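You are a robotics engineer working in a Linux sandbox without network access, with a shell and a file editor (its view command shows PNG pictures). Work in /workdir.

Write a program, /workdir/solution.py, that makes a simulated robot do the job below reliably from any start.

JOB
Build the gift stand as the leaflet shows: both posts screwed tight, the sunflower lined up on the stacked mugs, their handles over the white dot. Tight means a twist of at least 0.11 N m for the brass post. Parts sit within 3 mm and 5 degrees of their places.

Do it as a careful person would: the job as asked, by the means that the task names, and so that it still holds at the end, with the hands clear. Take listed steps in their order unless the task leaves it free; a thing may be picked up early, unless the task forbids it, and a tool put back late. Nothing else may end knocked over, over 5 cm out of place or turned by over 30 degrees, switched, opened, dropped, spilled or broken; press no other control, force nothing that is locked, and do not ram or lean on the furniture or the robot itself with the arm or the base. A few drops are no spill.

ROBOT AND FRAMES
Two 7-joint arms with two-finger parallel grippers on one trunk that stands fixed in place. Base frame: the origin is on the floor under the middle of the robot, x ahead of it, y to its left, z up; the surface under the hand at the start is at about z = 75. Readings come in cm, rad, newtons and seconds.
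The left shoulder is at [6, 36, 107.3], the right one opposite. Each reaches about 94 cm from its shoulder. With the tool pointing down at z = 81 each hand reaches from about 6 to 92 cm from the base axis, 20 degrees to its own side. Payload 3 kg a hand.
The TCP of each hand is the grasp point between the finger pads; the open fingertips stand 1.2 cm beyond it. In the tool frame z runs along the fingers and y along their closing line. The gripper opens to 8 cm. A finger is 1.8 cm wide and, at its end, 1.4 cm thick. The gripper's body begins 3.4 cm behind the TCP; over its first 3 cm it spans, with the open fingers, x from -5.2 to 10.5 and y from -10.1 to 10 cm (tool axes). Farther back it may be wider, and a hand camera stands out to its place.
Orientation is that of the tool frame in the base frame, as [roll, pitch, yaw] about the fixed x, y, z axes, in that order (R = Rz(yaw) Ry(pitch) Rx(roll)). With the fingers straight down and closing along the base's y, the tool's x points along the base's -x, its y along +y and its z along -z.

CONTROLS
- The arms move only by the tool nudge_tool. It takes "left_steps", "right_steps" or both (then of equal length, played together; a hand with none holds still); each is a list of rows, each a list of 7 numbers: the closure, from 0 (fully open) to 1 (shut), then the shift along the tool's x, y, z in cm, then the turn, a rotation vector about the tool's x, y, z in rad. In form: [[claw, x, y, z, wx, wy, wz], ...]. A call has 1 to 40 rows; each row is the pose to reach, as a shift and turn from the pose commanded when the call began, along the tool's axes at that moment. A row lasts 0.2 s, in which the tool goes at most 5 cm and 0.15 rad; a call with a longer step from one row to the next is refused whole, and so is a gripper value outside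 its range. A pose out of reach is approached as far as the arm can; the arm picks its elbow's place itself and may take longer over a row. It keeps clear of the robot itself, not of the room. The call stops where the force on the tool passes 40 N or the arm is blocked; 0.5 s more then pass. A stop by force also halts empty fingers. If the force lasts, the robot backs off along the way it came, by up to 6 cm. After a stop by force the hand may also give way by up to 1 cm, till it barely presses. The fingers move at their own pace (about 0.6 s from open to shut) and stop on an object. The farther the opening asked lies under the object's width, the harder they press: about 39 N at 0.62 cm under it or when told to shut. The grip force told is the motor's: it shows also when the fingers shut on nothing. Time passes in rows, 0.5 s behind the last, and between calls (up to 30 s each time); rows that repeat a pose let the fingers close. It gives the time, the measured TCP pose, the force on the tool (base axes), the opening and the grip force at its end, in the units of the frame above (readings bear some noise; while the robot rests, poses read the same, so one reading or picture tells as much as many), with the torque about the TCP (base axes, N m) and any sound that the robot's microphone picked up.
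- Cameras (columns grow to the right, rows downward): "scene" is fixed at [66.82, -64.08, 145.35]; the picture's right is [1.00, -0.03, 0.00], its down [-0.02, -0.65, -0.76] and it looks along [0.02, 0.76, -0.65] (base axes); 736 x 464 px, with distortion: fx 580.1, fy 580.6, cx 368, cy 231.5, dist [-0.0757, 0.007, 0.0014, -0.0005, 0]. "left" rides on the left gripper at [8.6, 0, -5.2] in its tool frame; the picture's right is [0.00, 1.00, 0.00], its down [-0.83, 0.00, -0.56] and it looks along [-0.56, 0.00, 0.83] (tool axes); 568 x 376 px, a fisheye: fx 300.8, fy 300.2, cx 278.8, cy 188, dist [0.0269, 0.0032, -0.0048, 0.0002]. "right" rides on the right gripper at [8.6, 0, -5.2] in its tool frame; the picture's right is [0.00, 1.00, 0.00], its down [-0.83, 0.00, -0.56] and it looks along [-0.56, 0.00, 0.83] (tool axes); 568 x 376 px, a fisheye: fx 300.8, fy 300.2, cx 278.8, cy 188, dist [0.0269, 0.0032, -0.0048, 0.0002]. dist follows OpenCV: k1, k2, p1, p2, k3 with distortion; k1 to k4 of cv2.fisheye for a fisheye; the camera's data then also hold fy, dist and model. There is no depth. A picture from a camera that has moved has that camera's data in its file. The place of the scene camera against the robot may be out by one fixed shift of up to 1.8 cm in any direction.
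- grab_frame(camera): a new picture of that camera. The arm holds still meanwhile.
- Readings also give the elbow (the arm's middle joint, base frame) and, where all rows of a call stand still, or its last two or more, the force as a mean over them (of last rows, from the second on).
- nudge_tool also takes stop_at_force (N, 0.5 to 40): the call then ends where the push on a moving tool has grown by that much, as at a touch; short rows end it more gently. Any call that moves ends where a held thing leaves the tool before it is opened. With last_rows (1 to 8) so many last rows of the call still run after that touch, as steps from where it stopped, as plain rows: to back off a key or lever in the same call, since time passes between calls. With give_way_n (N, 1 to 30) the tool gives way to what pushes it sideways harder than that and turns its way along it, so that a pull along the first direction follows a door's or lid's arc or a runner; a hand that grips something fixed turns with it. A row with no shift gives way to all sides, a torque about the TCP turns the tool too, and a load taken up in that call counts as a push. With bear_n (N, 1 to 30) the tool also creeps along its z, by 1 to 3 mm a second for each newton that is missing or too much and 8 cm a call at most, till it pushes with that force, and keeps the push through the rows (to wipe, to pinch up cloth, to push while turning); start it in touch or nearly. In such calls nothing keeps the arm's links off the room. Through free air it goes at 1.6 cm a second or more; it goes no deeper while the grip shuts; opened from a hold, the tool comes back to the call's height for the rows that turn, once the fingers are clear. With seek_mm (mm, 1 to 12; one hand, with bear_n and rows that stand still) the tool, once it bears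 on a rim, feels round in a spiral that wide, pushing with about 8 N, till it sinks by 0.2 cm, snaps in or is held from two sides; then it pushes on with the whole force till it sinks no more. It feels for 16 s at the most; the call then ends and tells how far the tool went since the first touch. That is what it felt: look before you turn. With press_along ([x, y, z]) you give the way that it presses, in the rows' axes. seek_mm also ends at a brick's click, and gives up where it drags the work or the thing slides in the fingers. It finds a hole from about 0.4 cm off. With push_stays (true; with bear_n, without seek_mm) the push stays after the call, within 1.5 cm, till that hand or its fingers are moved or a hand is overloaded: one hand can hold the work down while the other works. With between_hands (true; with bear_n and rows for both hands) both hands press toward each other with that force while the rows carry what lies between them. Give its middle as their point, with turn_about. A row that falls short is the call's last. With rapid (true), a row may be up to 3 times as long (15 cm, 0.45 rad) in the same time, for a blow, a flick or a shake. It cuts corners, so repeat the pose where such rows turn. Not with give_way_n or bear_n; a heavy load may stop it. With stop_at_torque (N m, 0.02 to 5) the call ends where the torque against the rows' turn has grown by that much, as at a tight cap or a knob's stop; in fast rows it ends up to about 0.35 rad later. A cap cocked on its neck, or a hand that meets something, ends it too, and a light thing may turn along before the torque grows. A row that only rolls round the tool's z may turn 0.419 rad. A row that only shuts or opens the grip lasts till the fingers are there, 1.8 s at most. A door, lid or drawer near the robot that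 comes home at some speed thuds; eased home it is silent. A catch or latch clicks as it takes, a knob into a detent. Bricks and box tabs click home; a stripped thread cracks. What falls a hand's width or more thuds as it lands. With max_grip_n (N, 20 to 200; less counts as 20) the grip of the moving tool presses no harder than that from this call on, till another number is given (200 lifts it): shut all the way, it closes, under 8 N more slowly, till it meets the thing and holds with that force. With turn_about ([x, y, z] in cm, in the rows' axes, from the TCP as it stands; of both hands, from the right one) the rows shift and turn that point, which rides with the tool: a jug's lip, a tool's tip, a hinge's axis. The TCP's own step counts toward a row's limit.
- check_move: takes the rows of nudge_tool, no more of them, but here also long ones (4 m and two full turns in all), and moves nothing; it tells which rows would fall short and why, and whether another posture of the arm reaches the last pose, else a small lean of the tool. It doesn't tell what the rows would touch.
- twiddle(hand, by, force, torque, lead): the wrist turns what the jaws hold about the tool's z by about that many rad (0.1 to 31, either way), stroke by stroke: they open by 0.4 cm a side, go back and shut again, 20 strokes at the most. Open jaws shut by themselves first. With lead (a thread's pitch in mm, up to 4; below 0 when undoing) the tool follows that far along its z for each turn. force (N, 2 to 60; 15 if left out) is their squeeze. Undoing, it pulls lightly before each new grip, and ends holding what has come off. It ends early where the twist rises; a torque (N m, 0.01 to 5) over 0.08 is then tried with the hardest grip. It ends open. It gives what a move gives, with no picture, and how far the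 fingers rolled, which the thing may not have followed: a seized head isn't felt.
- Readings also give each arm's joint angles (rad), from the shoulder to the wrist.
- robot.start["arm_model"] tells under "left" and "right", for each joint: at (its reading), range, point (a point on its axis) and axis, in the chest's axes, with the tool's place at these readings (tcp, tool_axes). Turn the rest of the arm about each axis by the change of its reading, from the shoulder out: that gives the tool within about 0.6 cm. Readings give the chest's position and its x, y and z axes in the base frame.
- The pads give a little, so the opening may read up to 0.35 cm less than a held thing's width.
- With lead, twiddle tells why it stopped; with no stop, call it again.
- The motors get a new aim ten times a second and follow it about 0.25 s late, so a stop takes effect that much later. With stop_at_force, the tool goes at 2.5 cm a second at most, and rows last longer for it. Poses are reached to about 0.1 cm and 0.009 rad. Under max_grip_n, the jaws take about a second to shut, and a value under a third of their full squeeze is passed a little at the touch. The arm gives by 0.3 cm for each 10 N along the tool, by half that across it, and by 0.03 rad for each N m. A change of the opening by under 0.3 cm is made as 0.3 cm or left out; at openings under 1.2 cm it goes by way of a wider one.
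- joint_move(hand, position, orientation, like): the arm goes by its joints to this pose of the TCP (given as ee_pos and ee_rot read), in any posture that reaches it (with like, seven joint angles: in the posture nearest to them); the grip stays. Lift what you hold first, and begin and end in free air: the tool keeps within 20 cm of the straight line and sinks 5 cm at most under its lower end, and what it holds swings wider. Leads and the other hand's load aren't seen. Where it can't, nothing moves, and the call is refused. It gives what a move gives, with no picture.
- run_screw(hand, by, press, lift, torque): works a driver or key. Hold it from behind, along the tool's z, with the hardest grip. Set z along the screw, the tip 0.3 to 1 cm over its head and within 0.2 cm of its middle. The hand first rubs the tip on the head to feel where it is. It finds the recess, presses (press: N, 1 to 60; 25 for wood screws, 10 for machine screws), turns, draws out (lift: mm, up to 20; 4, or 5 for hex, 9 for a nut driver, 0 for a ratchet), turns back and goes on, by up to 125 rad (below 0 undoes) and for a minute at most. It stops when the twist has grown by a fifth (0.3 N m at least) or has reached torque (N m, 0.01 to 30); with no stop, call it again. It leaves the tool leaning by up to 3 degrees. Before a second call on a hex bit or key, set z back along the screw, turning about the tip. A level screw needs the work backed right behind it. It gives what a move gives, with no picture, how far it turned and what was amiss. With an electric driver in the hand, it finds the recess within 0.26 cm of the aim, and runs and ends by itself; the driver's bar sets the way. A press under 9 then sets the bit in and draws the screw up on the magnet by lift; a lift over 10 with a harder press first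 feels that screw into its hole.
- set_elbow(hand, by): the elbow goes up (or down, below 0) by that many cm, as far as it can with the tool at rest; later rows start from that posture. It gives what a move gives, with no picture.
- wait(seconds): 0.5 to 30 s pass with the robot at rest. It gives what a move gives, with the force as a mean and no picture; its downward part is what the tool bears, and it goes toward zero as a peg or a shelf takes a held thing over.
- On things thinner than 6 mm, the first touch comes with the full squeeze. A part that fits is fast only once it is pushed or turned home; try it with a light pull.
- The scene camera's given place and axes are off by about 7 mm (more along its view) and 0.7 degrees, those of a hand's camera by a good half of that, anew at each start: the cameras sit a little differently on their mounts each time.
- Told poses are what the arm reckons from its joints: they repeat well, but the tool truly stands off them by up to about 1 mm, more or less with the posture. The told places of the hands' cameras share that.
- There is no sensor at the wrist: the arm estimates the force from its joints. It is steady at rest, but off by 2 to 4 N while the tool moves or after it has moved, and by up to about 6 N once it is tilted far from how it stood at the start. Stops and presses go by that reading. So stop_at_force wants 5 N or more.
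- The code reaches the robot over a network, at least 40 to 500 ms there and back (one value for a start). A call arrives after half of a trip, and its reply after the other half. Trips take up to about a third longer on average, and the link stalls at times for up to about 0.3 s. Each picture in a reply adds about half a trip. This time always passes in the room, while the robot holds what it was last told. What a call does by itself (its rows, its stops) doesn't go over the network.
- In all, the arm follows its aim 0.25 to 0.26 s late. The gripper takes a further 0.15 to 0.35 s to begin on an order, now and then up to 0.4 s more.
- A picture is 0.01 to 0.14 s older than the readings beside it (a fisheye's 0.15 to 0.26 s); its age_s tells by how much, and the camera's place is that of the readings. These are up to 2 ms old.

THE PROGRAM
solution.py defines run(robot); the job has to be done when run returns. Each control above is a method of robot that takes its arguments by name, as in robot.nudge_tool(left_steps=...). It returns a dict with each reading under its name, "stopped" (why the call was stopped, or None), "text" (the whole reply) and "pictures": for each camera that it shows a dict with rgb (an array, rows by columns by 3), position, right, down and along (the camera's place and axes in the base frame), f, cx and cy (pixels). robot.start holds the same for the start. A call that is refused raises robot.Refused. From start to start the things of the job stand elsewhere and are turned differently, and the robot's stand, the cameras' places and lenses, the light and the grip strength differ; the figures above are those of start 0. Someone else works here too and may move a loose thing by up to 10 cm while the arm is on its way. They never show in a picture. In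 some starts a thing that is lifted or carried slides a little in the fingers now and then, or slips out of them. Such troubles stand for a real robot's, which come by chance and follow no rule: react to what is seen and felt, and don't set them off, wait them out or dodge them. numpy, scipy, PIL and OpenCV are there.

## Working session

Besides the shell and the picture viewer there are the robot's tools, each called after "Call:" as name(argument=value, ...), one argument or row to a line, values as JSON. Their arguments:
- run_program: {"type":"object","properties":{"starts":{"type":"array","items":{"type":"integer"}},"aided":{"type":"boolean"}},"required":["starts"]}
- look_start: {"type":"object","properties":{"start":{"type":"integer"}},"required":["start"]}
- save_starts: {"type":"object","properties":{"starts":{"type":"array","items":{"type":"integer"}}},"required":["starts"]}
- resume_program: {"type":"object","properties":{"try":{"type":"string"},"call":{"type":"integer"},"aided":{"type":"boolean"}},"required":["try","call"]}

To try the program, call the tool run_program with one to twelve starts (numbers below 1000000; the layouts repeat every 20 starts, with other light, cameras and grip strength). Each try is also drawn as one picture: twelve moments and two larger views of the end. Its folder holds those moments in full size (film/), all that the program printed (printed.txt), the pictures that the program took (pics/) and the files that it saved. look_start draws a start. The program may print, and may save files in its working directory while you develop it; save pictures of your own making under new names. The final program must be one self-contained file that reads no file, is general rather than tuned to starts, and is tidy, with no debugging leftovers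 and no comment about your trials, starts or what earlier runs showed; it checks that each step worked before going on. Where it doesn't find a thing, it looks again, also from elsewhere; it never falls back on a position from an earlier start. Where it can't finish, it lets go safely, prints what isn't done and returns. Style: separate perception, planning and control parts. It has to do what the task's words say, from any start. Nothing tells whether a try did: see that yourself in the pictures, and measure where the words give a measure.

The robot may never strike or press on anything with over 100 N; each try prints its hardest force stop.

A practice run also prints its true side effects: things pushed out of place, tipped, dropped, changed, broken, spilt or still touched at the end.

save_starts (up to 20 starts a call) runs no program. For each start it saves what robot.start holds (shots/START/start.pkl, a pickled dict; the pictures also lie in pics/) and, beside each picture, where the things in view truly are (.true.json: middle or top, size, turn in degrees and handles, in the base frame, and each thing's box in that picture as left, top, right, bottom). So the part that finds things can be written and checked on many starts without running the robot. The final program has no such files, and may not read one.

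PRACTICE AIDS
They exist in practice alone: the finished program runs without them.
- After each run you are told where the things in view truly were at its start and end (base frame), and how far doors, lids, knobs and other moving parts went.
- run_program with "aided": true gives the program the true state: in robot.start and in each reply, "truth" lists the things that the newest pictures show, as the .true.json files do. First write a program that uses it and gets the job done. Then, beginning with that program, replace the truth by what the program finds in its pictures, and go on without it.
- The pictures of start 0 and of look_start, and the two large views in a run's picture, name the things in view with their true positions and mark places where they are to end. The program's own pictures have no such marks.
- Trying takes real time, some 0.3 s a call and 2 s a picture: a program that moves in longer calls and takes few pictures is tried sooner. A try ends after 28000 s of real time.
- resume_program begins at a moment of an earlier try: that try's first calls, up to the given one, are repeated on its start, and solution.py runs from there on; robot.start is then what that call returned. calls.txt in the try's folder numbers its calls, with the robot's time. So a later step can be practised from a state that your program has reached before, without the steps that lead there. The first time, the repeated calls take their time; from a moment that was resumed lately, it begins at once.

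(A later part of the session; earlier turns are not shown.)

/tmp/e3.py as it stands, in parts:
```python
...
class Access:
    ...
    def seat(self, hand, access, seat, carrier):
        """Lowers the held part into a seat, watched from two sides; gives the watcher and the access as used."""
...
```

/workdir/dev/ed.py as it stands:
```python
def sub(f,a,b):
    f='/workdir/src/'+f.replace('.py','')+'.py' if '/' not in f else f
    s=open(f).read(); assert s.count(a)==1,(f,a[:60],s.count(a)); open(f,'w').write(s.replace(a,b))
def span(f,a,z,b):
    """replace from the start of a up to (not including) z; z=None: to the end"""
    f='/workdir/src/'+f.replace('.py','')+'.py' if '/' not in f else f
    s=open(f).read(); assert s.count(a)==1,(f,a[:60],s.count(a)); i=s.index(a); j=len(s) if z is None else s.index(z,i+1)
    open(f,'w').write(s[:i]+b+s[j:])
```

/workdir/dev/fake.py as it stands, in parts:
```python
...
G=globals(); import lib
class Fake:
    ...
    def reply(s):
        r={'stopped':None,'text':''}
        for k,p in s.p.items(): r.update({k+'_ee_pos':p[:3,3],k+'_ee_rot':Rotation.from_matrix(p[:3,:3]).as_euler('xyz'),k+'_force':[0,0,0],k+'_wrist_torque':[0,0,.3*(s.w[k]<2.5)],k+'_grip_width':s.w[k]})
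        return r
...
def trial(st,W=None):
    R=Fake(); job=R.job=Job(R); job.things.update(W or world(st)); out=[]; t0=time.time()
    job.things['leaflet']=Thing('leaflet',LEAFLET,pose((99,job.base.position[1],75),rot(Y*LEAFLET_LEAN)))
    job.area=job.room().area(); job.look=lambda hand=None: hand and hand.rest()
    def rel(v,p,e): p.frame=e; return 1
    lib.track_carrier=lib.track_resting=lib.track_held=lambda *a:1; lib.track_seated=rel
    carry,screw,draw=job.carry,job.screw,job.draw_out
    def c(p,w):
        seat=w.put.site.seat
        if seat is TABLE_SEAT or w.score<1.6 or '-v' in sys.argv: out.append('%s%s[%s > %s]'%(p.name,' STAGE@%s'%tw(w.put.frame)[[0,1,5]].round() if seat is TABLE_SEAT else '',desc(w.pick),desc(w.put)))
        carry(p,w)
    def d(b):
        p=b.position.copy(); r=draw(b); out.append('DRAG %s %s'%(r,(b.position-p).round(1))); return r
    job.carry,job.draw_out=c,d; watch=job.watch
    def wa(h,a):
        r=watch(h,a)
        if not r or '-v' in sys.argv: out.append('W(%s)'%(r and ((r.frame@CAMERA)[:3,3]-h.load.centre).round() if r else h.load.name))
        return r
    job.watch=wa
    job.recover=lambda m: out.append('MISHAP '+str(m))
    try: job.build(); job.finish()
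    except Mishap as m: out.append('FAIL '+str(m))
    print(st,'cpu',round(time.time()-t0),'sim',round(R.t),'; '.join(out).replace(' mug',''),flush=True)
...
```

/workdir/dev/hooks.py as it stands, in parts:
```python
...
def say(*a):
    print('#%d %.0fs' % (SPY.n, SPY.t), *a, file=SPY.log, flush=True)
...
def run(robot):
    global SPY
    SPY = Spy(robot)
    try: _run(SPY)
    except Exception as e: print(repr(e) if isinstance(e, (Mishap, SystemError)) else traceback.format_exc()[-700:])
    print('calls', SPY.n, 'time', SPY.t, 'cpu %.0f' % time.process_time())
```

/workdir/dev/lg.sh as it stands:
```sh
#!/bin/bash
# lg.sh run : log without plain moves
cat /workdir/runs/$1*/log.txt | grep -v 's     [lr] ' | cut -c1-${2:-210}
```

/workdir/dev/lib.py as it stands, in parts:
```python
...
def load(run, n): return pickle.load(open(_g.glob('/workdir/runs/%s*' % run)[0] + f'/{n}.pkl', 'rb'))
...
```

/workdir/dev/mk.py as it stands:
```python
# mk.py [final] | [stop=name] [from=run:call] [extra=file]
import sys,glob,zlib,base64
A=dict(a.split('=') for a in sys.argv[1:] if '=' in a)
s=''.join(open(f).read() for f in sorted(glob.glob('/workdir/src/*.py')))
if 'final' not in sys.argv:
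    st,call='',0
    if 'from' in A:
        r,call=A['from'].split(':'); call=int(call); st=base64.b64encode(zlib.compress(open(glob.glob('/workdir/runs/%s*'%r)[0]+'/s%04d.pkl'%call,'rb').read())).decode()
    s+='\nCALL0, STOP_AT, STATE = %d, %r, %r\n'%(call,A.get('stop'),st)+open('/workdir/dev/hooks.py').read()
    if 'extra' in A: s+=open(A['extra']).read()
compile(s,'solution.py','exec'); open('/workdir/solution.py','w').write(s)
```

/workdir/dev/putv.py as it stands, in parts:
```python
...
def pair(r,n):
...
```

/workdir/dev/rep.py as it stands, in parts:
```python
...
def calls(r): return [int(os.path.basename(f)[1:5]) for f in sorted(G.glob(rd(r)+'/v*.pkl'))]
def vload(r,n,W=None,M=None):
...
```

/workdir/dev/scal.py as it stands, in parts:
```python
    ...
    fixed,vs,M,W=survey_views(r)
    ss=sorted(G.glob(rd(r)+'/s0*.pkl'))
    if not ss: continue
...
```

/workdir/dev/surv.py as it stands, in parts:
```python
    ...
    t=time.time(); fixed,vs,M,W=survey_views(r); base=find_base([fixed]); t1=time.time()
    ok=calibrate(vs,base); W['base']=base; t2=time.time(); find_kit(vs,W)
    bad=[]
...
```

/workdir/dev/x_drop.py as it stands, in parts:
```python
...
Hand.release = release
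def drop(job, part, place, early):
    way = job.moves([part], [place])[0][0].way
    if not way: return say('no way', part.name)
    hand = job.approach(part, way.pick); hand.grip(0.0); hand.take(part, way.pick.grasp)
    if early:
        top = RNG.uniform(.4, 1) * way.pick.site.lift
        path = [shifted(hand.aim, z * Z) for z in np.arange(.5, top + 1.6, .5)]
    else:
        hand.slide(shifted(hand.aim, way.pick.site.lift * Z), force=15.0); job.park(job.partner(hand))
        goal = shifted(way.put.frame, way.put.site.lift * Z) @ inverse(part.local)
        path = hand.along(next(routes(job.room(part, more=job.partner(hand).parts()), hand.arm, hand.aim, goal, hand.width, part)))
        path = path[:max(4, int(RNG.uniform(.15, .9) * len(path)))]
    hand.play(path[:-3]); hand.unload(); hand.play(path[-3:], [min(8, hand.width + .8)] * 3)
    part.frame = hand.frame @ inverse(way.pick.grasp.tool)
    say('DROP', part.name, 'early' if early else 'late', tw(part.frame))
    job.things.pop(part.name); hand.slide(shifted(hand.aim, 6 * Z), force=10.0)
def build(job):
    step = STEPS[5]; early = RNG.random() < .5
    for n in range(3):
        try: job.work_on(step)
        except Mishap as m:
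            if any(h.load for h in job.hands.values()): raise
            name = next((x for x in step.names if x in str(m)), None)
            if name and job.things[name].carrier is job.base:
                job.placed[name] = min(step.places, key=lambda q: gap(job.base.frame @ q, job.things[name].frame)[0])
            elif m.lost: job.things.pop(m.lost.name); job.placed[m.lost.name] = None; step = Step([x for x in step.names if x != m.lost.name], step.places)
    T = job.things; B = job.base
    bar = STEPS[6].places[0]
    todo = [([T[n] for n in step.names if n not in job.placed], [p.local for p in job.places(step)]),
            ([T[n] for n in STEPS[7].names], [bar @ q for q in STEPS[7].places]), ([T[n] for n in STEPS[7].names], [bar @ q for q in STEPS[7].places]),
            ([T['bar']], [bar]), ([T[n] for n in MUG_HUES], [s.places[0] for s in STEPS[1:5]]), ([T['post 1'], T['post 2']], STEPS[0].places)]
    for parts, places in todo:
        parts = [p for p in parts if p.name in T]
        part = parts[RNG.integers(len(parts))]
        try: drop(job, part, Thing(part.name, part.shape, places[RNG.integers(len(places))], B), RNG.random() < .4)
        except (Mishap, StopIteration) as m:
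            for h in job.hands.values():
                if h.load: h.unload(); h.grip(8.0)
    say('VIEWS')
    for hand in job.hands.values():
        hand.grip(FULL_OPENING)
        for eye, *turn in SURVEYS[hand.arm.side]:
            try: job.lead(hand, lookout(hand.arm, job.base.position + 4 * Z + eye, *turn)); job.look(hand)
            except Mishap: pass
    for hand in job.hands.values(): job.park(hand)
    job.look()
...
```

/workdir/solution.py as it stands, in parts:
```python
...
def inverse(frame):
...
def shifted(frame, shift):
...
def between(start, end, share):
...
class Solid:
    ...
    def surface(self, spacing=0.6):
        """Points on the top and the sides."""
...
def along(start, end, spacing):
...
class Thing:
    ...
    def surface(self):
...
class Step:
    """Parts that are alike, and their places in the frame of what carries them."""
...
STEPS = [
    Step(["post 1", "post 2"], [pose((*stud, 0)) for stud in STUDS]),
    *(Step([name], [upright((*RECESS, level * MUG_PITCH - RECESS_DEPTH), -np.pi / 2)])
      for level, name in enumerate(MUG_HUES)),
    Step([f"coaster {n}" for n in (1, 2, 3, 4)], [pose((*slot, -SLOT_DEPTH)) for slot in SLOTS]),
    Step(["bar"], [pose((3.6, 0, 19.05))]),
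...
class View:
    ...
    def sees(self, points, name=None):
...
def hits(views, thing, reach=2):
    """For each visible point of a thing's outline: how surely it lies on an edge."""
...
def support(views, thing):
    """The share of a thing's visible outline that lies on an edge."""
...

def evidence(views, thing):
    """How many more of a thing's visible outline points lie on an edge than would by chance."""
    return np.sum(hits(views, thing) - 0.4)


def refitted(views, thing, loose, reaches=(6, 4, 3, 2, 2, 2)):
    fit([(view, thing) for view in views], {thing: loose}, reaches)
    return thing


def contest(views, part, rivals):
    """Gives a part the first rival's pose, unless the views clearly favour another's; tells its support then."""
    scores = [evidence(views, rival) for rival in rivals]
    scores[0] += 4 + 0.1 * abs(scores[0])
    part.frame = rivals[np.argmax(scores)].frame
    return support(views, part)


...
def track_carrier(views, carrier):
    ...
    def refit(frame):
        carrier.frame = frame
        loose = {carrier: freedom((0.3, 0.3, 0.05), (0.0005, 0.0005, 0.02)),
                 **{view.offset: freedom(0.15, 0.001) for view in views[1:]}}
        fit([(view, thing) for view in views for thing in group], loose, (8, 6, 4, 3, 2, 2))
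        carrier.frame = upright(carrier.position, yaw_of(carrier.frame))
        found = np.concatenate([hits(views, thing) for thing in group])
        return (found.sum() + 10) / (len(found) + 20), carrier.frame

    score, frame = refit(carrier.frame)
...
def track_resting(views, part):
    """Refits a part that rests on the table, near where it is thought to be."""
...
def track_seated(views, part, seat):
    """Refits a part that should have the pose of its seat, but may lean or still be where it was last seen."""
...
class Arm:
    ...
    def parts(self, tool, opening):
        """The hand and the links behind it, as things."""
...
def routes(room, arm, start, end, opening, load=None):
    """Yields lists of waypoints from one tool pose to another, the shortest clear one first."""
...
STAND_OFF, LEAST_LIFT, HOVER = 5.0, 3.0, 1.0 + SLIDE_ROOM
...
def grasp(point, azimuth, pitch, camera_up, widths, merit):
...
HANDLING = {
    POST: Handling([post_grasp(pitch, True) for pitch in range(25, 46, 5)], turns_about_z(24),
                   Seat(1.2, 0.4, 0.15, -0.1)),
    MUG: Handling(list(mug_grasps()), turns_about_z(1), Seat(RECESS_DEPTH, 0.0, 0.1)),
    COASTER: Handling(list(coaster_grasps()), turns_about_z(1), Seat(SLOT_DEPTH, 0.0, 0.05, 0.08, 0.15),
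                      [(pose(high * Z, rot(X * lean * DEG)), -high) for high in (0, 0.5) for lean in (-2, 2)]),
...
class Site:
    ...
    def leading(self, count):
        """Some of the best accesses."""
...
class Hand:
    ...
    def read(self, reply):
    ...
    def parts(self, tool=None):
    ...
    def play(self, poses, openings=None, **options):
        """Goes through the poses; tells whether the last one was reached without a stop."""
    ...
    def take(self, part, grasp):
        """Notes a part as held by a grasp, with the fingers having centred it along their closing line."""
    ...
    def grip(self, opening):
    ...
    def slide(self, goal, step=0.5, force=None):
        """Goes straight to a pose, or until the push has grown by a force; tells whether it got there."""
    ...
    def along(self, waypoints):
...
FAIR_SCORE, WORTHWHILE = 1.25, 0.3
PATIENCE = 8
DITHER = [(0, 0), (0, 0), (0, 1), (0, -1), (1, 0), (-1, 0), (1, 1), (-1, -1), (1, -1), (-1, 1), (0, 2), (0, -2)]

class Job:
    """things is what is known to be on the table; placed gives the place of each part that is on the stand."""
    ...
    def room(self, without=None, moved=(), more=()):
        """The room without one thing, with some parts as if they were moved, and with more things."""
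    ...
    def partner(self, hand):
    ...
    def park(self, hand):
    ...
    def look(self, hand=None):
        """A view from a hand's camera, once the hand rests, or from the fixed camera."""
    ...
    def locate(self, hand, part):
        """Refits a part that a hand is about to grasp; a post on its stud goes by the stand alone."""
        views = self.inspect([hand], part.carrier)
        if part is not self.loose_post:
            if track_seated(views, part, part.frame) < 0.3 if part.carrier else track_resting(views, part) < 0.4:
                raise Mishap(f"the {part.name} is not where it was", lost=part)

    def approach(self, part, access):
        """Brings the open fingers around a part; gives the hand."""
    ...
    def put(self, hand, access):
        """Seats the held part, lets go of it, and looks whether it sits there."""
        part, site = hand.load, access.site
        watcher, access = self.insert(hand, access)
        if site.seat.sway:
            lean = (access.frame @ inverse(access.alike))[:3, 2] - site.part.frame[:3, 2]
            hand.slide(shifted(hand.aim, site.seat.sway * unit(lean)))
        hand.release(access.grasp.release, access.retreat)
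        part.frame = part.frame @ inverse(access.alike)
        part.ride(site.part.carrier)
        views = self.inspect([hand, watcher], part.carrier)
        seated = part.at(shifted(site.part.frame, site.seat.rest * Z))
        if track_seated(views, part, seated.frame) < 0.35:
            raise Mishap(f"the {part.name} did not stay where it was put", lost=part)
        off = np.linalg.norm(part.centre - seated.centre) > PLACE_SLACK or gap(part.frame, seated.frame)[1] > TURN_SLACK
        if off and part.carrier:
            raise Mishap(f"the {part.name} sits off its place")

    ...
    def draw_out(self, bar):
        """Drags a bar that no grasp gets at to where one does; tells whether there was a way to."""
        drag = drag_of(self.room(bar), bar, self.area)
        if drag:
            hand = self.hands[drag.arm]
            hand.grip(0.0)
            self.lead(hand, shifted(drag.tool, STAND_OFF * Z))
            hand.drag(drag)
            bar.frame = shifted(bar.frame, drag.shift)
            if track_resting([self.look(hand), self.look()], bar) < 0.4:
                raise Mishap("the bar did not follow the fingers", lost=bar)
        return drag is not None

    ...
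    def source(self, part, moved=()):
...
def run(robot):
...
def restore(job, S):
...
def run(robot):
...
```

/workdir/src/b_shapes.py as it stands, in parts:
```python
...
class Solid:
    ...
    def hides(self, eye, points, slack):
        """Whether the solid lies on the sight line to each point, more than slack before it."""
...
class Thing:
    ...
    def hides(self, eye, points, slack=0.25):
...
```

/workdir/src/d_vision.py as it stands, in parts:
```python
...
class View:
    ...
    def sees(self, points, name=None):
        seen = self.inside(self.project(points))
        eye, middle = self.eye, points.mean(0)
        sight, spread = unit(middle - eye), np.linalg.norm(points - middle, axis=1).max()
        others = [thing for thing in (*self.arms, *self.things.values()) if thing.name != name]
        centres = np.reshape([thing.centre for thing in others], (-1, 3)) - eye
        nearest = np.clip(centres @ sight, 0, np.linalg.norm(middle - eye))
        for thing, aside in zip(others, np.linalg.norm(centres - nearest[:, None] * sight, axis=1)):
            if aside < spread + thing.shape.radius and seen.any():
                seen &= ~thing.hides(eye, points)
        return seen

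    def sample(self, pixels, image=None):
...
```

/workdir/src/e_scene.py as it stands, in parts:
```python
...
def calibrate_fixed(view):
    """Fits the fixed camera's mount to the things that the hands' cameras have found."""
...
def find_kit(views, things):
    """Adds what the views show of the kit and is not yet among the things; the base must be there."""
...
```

```bash
cd /workdir && cat > /tmp/e1.py <<'EOF'
from ed import *
span('d_vision','''        eye, middle = self.eye, points.mean(0)''','''        return seen
''','''        for thing in (*self.arms, *self.things.values()):
            if thing.name != name and seen.any():
                seen &= ~thing.hides(self.eye, points)
''')
sub('/workdir/dev/surv.py','find_kit(vs,W)','find_kit(vs,W); calibrate_fixed(fixed)')
sub('/workdir/dev/hooks.py','traceback.format_exc()[-700:])',"repr(e)[:150]); say(traceback.format_exc())")
EOF
./py /tmp/e1.py; dev/lg.sh 030_start76 170 | sed -n '23,200p' | grep -v "carrier\|contest\|STEP\|watch"; dev/lg.sh 030_start68 200 | sed -n '8,12p;23,40p'; ./py dev/putv.py 030_start68 45
```

```text
#39 62s approach coaster 1 r az90 p1D w7.0 s1.8
#45 105s seated coaster 1 0.80 off [-0.02 -0.03 -0.01 -0.07  0.17  0.22] TRUE [63.2, -9.0, 78.9] yaw 90.0 tilt 90 z [75.4, 82.4]
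#49 114s put coaster 1 r az90 p1D w7.0 s2.0 [80.3  -7.06 75.72  1.49  0.02  0.06] w 6.96
#57 126s held coaster 1 0.87 [80.23 -7.09 80.    1.06  0.61 -0.41] moved [-0.08 -0.04  0.09 -0.56  0.75 -0.43] TRUE [80.3, -7.1, 83.6] yaw 114.0 tilt 91 z [80.0, 87.1]
#59 134s lower True dz 0.12 F [2.0, -0.8, -0.4]
#63 139s contact [ 1.    2.2  -0.11]
#68 146s seated coaster 1 0.75 off [ 0.03 -0.23  0.01  3.34  0.03  0.05] TRUE [80.3, -7.3, 79.3] yaw 90.0 tilt 94 z [75.8, 82.8]
#68 146s approach coaster 2 l az1 p45U w0.5 s2.0
#76 164s seated coaster 2 0.94 off [ 0.  -0.   0.   0.   0.   0.1] TRUE [63.2, -5.7, 78.9] yaw 90.0 tilt 90 z [75.4, 82.4]
#80 172s put coaster 2 l az-2 p45U w0.5 s2.0 [80.26 -4.15 75.71 -1.5   0.   -0.06] w 0.43
#89 186s held coaster 2 0.77 [80.16 -4.12 79.89 -1.28  0.08  0.04] moved [ 0.02 -0.01  0.04 -0.16 -0.15  0.13] TRUE [80.2, -4.0, 83.5] yaw -110.0 tilt 89 z [80.0, 87.0]
#92 196s lower True dz 0.03 F [-2.0, 0.3, 2.8]
#96 201s contact [-0.7  -2.2  -0.11]
#101 207s seated coaster 2 0.72 off [-0.04  0.    0.09 -0.03 -0.05  0.05] TRUE [80.3, -4.1, 79.3] yaw 90.0 tilt 90 z [75.8, 82.8]
#101 207s approach coaster 3 l az-88 p10D w7.0 s2.5
#108 221s seated coaster 3 0.89 off [ 0.01  0.03  0.06 -0.34  0.05  0.11] TRUE [63.2, -2.4, 78.9] yaw 90.0 tilt 90 z [75.4, 82.4]
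#112 231s put coaster 3 l az-90 p12D w7.0 s2.5 [80.26 11.15 75.73 -1.5   0.   -0.03] w 6.96
#120 244s held coaster 3 0.85 [80.16 11.2  79.98 -1.99  0.02  0.23] moved [-0.05  0.03  0.07 -0.31  0.22  0.13] TRUE [80.2, 11.4, 83.5] yaw -98.0 tilt 89 z [79.9, 87.0]
#122 253s lower True dz 0.11 F [-1.0, 0.8, 3.7]
#126 258s contact [ 1.3  -2.2  -0.14]
#131 264s seated coaster 3 0.84 off [-0.01  0.16  0.05 -2.49  0.06 -0.1 ] TRUE [80.3, 11.3, 79.3] yaw -90.0 tilt 88 z [75.8, 82.8]
#131 264s approach coaster 4 l az-93 p10D w7.0 s2.5
#138 276s seated coaster 4 0.92 off [ 0.01  0.03  0.02  0.05 -0.02 -0.26] TRUE [63.2, 0.9, 78.9] yaw 90.0 tilt 90 z [75.4, 82.4]
#144 289s DROP coaster 4 late [73.55 16.03 88.97 -1.69 -0.03  0.19]
#145 292s no way spoon 4
#145 292s approach spoon 1 r az3 p24D w0.4 s1.9
#152 304s seated spoon 1 0.91 off [ 0.    0.01 -0.01 -0.19  0.09  7.73] TRUE [64.9, -17.0, 80.6] yaw -90.0 tilt 2 z [75.4, 85.8]
#158 318s DROP spoon 1 late [83.5  -5.8  98.48  0.19 -0.09  1.1 ]
#159 322s no way bar
#159 322s approach orange mug l az131 p30U w5.5 s2.4
#166 336s resting orange mug 0.96 [70.14 13.67 74.93  0.    0.   -8.69] moved [ 0.09 -0.04  0.    0.    0.    0.66] TRUE [70.9, 13.6, 77.5] yaw -9.0 tilt 0 z [75.0, 80.0]
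#171 345s DROP orange mug early [70.18 13.68 77.45 -0.    0.11 -8.86]
#172 348s approach post 1 r az75 p45U w2.1 s2.1
#179 360s seated post 1 0.77 off [ 0.  0.  0. -0.  0. -0.] TRUE [81.8, -17.0, 85.7] yaw -90.0 tilt 0 z [75.4, 96.0]
#184 370s DROP post 1 early [ 81.85 -16.97  80.8   -0.23  -0.31  75.57]
#185 374s VIEWS
#39 68s spoon 3 [ 71.44 -11.97  75.38   1.02   1.48  -0.4 ]
#39 68s spoon 4 [ 74.72 -11.97  75.38   1.02   1.61   2.91]
#39 68s coaster rack [63.25  0.96 74.99  0.    0.   -0.01]
#39 68s coaster 1 [63.3  -3.98 75.4   0.23 -0.57  0.31]
#39 68s coaster 2 [63.27 -0.68 75.4   0.21 -0.22  0.13]
#39 68s STEP coaster 1 cpu 61
#39 68s approach coaster 2 l az-90 p40D w7.0 s2.0
#45 109s carrier coaster rack 0.87 [63.21  0.89 75.06  0.    0.    0.04] moved [-0.04 -0.07  0.07  0.05] [] TRUE [63.2, -0.7, 78.9] yaw 90.0 tilt 90 z [75.4, 82.4]
#45 109s contest [1, 1, 0, -1, 0, 4, 0]
#45 109s seated coaster 2 0.10 off [-0.04 -0.06 -0.    0.55 -0.02 -0.01] TRUE [63.2, -0.7, 78.9] yaw 90.0 tilt 90 z [75.4, 82.4]
#45 109s MISHAP the coaster 2 is not where it was
#45 109s STEP coaster 1 cpu 64
```

```bash
cd /workdir && cat > /tmp/e1.py <<'EOF'
from ed import *
span('d_vision','def evidence(views','def refitted','''def belief(views, *things):
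    """Like the support, but about a half for things of which little can be seen."""
    found = np.concatenate([hits(views, thing) for thing in things])
    return (found.sum() + 10) / (len(found) + 20)


def evidence(views, thing):
    """How many more of a thing's visible outline points lie on an edge than would by chance."""
    return np.sum(hits(views, thing) - 0.4)


''')
sub('d_vision','''favour another's; tells its support then."""''','''favour another's; tells the belief in it."""''')
sub('d_vision','''    return support(views, part)
''','''    return belief(views, part)
''')
sub('e_scene','''        found = np.concatenate([hits(views, thing) for thing in group])
        return (found.sum() + 10) / (len(found) + 20), carrier.frame
''','''        return belief(views, *group), carrier.frame
''')
sub('i_job','track_seated(views, part, part.frame) < 0.3 if part.carrier else track_resting(views, part) < 0.4:','(track_seated(views, part, part.frame) if part.carrier else track_resting(views, part)) < LEAST_BELIEF:')
sub('i_job','seated.frame) < 0.35:','seated.frame) < LEAST_BELIEF:')
sub('i_job','self.look()], bar) < 0.4:','self.look()], bar) < LEAST_BELIEF:')
sub('i_job','PATIENCE = 8\n','PATIENCE, LEAST_BELIEF = 8, 0.4\n')
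f='/workdir/dev/x_drop.py'
span(f,'def drop(job','    hand.play(path[:-3])','''def drop(job, part, place, early):
    picks = job.source(part).leading(12)
    if not picks: return say('no way', part.name)
    pick = max(picks, key=lambda a: a.score)
    hand = job.approach(part, pick); hand.grip(0.0); hand.take(part, pick.grasp)
    path = None
    if not early:
        hand.slide(shifted(hand.aim, pick.site.lift * Z), force=15.0); job.park(job.partner(hand))
        goal = shifted(hand.aim, place.position + (HANDLING[part.shape].seat.rim + HOVER) * Z - part.position)
        goal = between(hand.aim, goal, RNG.uniform(.3, .9))
        goal[2, 3] += 2
        way = next(routes(job.room(part, more=job.partner(hand).parts()), hand.arm, hand.aim, goal, hand.width, part), None)
        path = way and hand.along(way)
        path = path and path[:max(4, int(RNG.uniform(.4, 1) * len(path)))]
    if not path or len(path) < 3:
        path = [shifted(hand.aim, z * Z) for z in np.arange(.5, RNG.uniform(.7, 1) * pick.site.lift + 1.6, .5)]
''')
sub(f,'inverse(way.pick.grasp.tool)','inverse(pick.grasp.tool)')
sub(f,'RNG.random() < .4)','RNG.random() < .25)')
sub(f,"job.things.pop(m.lost.name); job.placed[m.lost.name] = None; step = Step([x for x in step.names if x != m.lost.name], step.places)","job.things.pop(m.lost.name); step.names.remove(m.lost.name)")
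sub(f,"step = STEPS[5]; early = RNG.random() < .5","step = STEPS[5]")
sub(f,"        part = parts[RNG","        if not parts: continue\n        part = parts[RNG")
sub(f,"except (Mishap, StopIteration) as m:","except Exception as m:\n            say('drop failed', repr(m))")
EOF
./py /tmp/e1.py; ./py dev/mk.py extra=dev/x_drop.py; ./py dev/surv.py 030_start43 & 
cat > dev/replay.py <<'EOF'
# replay.py layout : smoke test of the built solution.py against the ideal robot, with real vision code on a recorded picture
import sys,os,pickle,types,numpy as np
from fake import Fake,world
import lib,rep
os.makedirs('/tmp/rp_start61',exist_ok=True); os.chdir('/tmp/rp_start61')
M=types.ModuleType('sol'); sys.modules['sol']=M; exec(compile(open('/workdir/solution.py').read(),'solution.py','exec'),vars(M))
S=pickle.load(open(sorted(rep.G.glob(rep.rd(sys.argv[1])+'/s0*.pkl'))[0],'rb'))
pics={v.cam:v.picture for v in (rep.vload(sys.argv[1],n) for n in rep.calls(sys.argv[1])[:9])}
class R(Fake):
    def grab_frame(s,camera): return dict(s.reply(),pictures={camera:pics[camera]})
r=R()
def survey(job): r.job=job; M.restore(job,S)
M.Job.survey=survey
def ok(f):
    def g(v,p,*a):
        fr=p.frame; v[0].sees(p.surface(),p.name); p.frame=a[0] if a else fr; return 1
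    return g
for n in ('track_carrier','track_resting','track_held','track_seated'): setattr(M,n,ok(getattr(M,n)))
M.run(r); os.system("grep -v 's     [lr] ' log.txt | cut -c1-150 | tail -%s"%(sys.argv[2] if len(sys.argv)>2 else 25))
EOF
./py dev/replay.py 030_start68; wait
```

```text
#2 0s SHORT [41.93  2.77] ['']
#2 0s MISHAP the right arm was stopped on its way
#2 0s STEP coaster 1 cpu 6
#2 0s approach coaster 2 l az-89 p30D w7.0 s2.3
#6 0s SHORT [82.82  2.65] ['']
#6 0s MISHAP the left arm was stopped on its way
#6 0s STEP coaster 1 cpu 8
#6 0s approach coaster 2 l az-89 p30D w7.0 s1.8
#15 0s put coaster 2 l az-90 p32D w7.0 s1.8 [80.35 -2.12 75.78 -1.53  0.03  0.07] w 6.9
#19 0s watch [-26. -15.  10.]
#25 0s lower True dz 0.08 F [0, 0, 0]
#29 0s contact [0. 0. 0.]
#34 0s approach coaster 3 l az-90 p10D w7.0 s2.5
#47 0s DROP coaster 3 late [75.26  1.4  83.95  0.14 -0.11 -0.24]
#48 0s approach spoon 1 l az6 p24D w0.4 s2.5
#59 0s DROP spoon 1 late [ 64.84 -11.88  90.38   1.63   1.49   1.98]
#60 0s approach spoon 4 r az7 p13D w0.4 s2.4
#73 0s DROP spoon 4 late [ 74.72 -11.97  89.88   1.02   1.61   2.91]
#74 0s approach bar l az94 p0D w2.4 s2.5
#87 0s DROP bar late [  74.47    8.29   87.45    0.     -0.   -176.28]
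#88 0s approach blue mug l az-36 p42U w5.5 s1.6
#100 0s DROP blue mug early [ 93.72  25.32  78.97  -0.    -0.   -95.64]
#101 0s approach post 2 r az-29 p35U w2.1 s2.0
#115 0s DROP post 2 early [ 88.69 -12.01  83.37   0.14  -0.4  -29.39]
#116 0s VIEWS
#2 MISHAP the right arm was stopped on its way
#6 MISHAP the left arm was stopped on its way
Not done: post 1, post 2, green mug, teal mug, blue mug, orange mug, coaster 1, coaster 3, coaster 4, bar, spoon 1, spoon 2, spoon 3, spoon 4.
calls 157 time 0 cpu 26
030_start43 True 1.00 21 cpu 82 [] min [(0.54, 'coaster 2')] ['spoon 1 [-0.    0.01 -0.07] 2.3 0.4', 'spoon 4 [-0.01 -0.02 -0.07] 2.5 0.4']
peak MB 216
```

```bash
cd /workdir && sed -i 's/RNG.uniform(.4, 1) \* len(path)/RNG.uniform(.75, 1.05) * len(path)/; s/        goal\[2, 3\] += 2/        goal[2, 3] = max(goal[2, 3], hand.aim[2, 3]) + 2/' dev/x_drop.py && ./py dev/mk.py extra=dev/x_drop.py && ./py dev/replay.py 030_start43 60 | grep -E "DROP|fail|calls|Error"; rm -rf runs/030*/pics
```

```text
Traceback (most recent call last):
  File "/workdir/dev/replay.py", line 7, in <module>
    S=pickle.load(open(sorted(rep.G.glob(rep.rd(sys.argv[1])+'/s0*.pkl'))[0],'rb'))
                       ~~~~~~~~~~~~~~~~~~~~~~~~~~~~~~~~~~~~~~~~~~~~~~~~~~^^^
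IndexError: list index out of range
```

```bash
cd /workdir && ./py dev/replay.py 030_start76 60 | grep -E "DROP|fail|calls|Error"
```

```text
#83 0s DROP coaster 3 late [75.2   7.13 81.89  0.08 -0.24  0.08]
#95 0s DROP spoon 1 late [ 64.8  -16.84  90.33   1.42   1.38   0.25]
#109 0s DROP spoon 4 late [ 74.61 -16.84  90.82   1.38   2.08   1.29]
#121 0s DROP bar late [76.69 -7.11 99.56 -0.    0.   82.21]
#135 0s DROP blue mug early [94.41 19.47 78.91 -0.    0.01 87.94]
#149 0s DROP post 2 early [ 88.64 -16.97  83.31   0.1   -0.41 -28.48]
calls 192 time 0 cpu 40
```

```bash
cd /workdir && sed -i 's/        goal\[2, 3\] = max(goal\[2, 3\], hand.aim\[2, 3\]) + 2/        goal[2, 3] = np.clip(goal[2, 3], hand.aim[2, 3], hand.aim[2, 3] + 6) + 2; goal[0, 3] = min(goal[0, 3], 78); goal[1, 3] = .5 * goal[1, 3] + .5 * hand.aim[1, 3]/' dev/x_drop.py && ./py dev/mk.py extra=dev/x_drop.py && ./py dev/replay.py 030_start76 60 | grep -E "DROP|fail|calls|Error"; grep -B8 "DROP spoon" /tmp/rp_start61/log.txt | cut -c1-150 | head -12
```

```text
#83 0s DROP coaster 3 late [75.2   2.4  81.89  0.08 -0.24  0.07]
#95 0s DROP spoon 1 late [ 78.13 -11.27  90.32   1.42   1.38   0.24]
#109 0s DROP spoon 4 late [77.97 -6.89 90.82  1.38  2.08  1.29]
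#121 0s DROP bar late [ 77.92 -22.57  81.43  -0.     0.    82.21]
#135 0s DROP blue mug early [94.41 19.46 78.91 -0.    0.01 87.93]
#149 0s DROP post 2 early [ 88.64 -16.97  83.31   0.1   -0.41 -28.48]
calls 192 time 0 cpu 38
#85 0s     l 1 c0.78  [75.18  2.44 94.04] F [0, 0, 0] T [0, 0, np.float64(0.3)] w 1.7999999999999998 
#87 0s     l 15 c0.78  [ 62.67 -17.2   89.44] F [0, 0, 0] T [0, 0, np.float64(0.3)] w 1.7999999999999998 
#90 0s     l 1 c0.78  [ 62.67 -17.2   89.44] F [0, 0, 0] T [0, 0, np.float64(0.3)] w 1.7999999999999998 
#91 0s     l 11 c0.78 {'stop_at_force': 8.0} [ 64.67 -17.08  84.86] F [0, 0, 0] T [0, 0, np.float64(0.3)] w 1.7999999999999998 
#92 0s     l 1 c1.00  [ 64.67 -17.08  84.86] F [0, 0, 0] T [0, 0, 0.3] w 0.30000000000000004 
#93 0s     l 15 c1.00 {'stop_at_force': 15.0} [ 64.67 -17.07  91.86] F [0, 0, 0] T [0, 0, 0.3] w 0.30000000000000004 
#94 0s     l 7 c1.00  [74.11 -8.94 99.85] F [0, 0, 0] T [0, 0, 0.3] w 0.30000000000000004 
#95 0s     l 3 c0.86  [ 78.01 -11.5   99.85] F [0, 0, 0] T [0, 0, np.float64(0.3)] w 1.0999999999999996 
#95 0s DROP spoon 1 late [ 78.13 -11.27  90.32   1.42   1.38   0.24]
--
#99 0s     l 22 c0.86  [ 45.99  40.99 105.99] F [0, 0, 0] T [0, 0, np.float64(0.3)] w 1.0999999999999996 
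#101 0s     r 15 c0.78  [ 73.52 -17.22  89.74] F [0, 0, 0] T [0, 0, np.float64(0.3)] w 1.7999999999999998 
```

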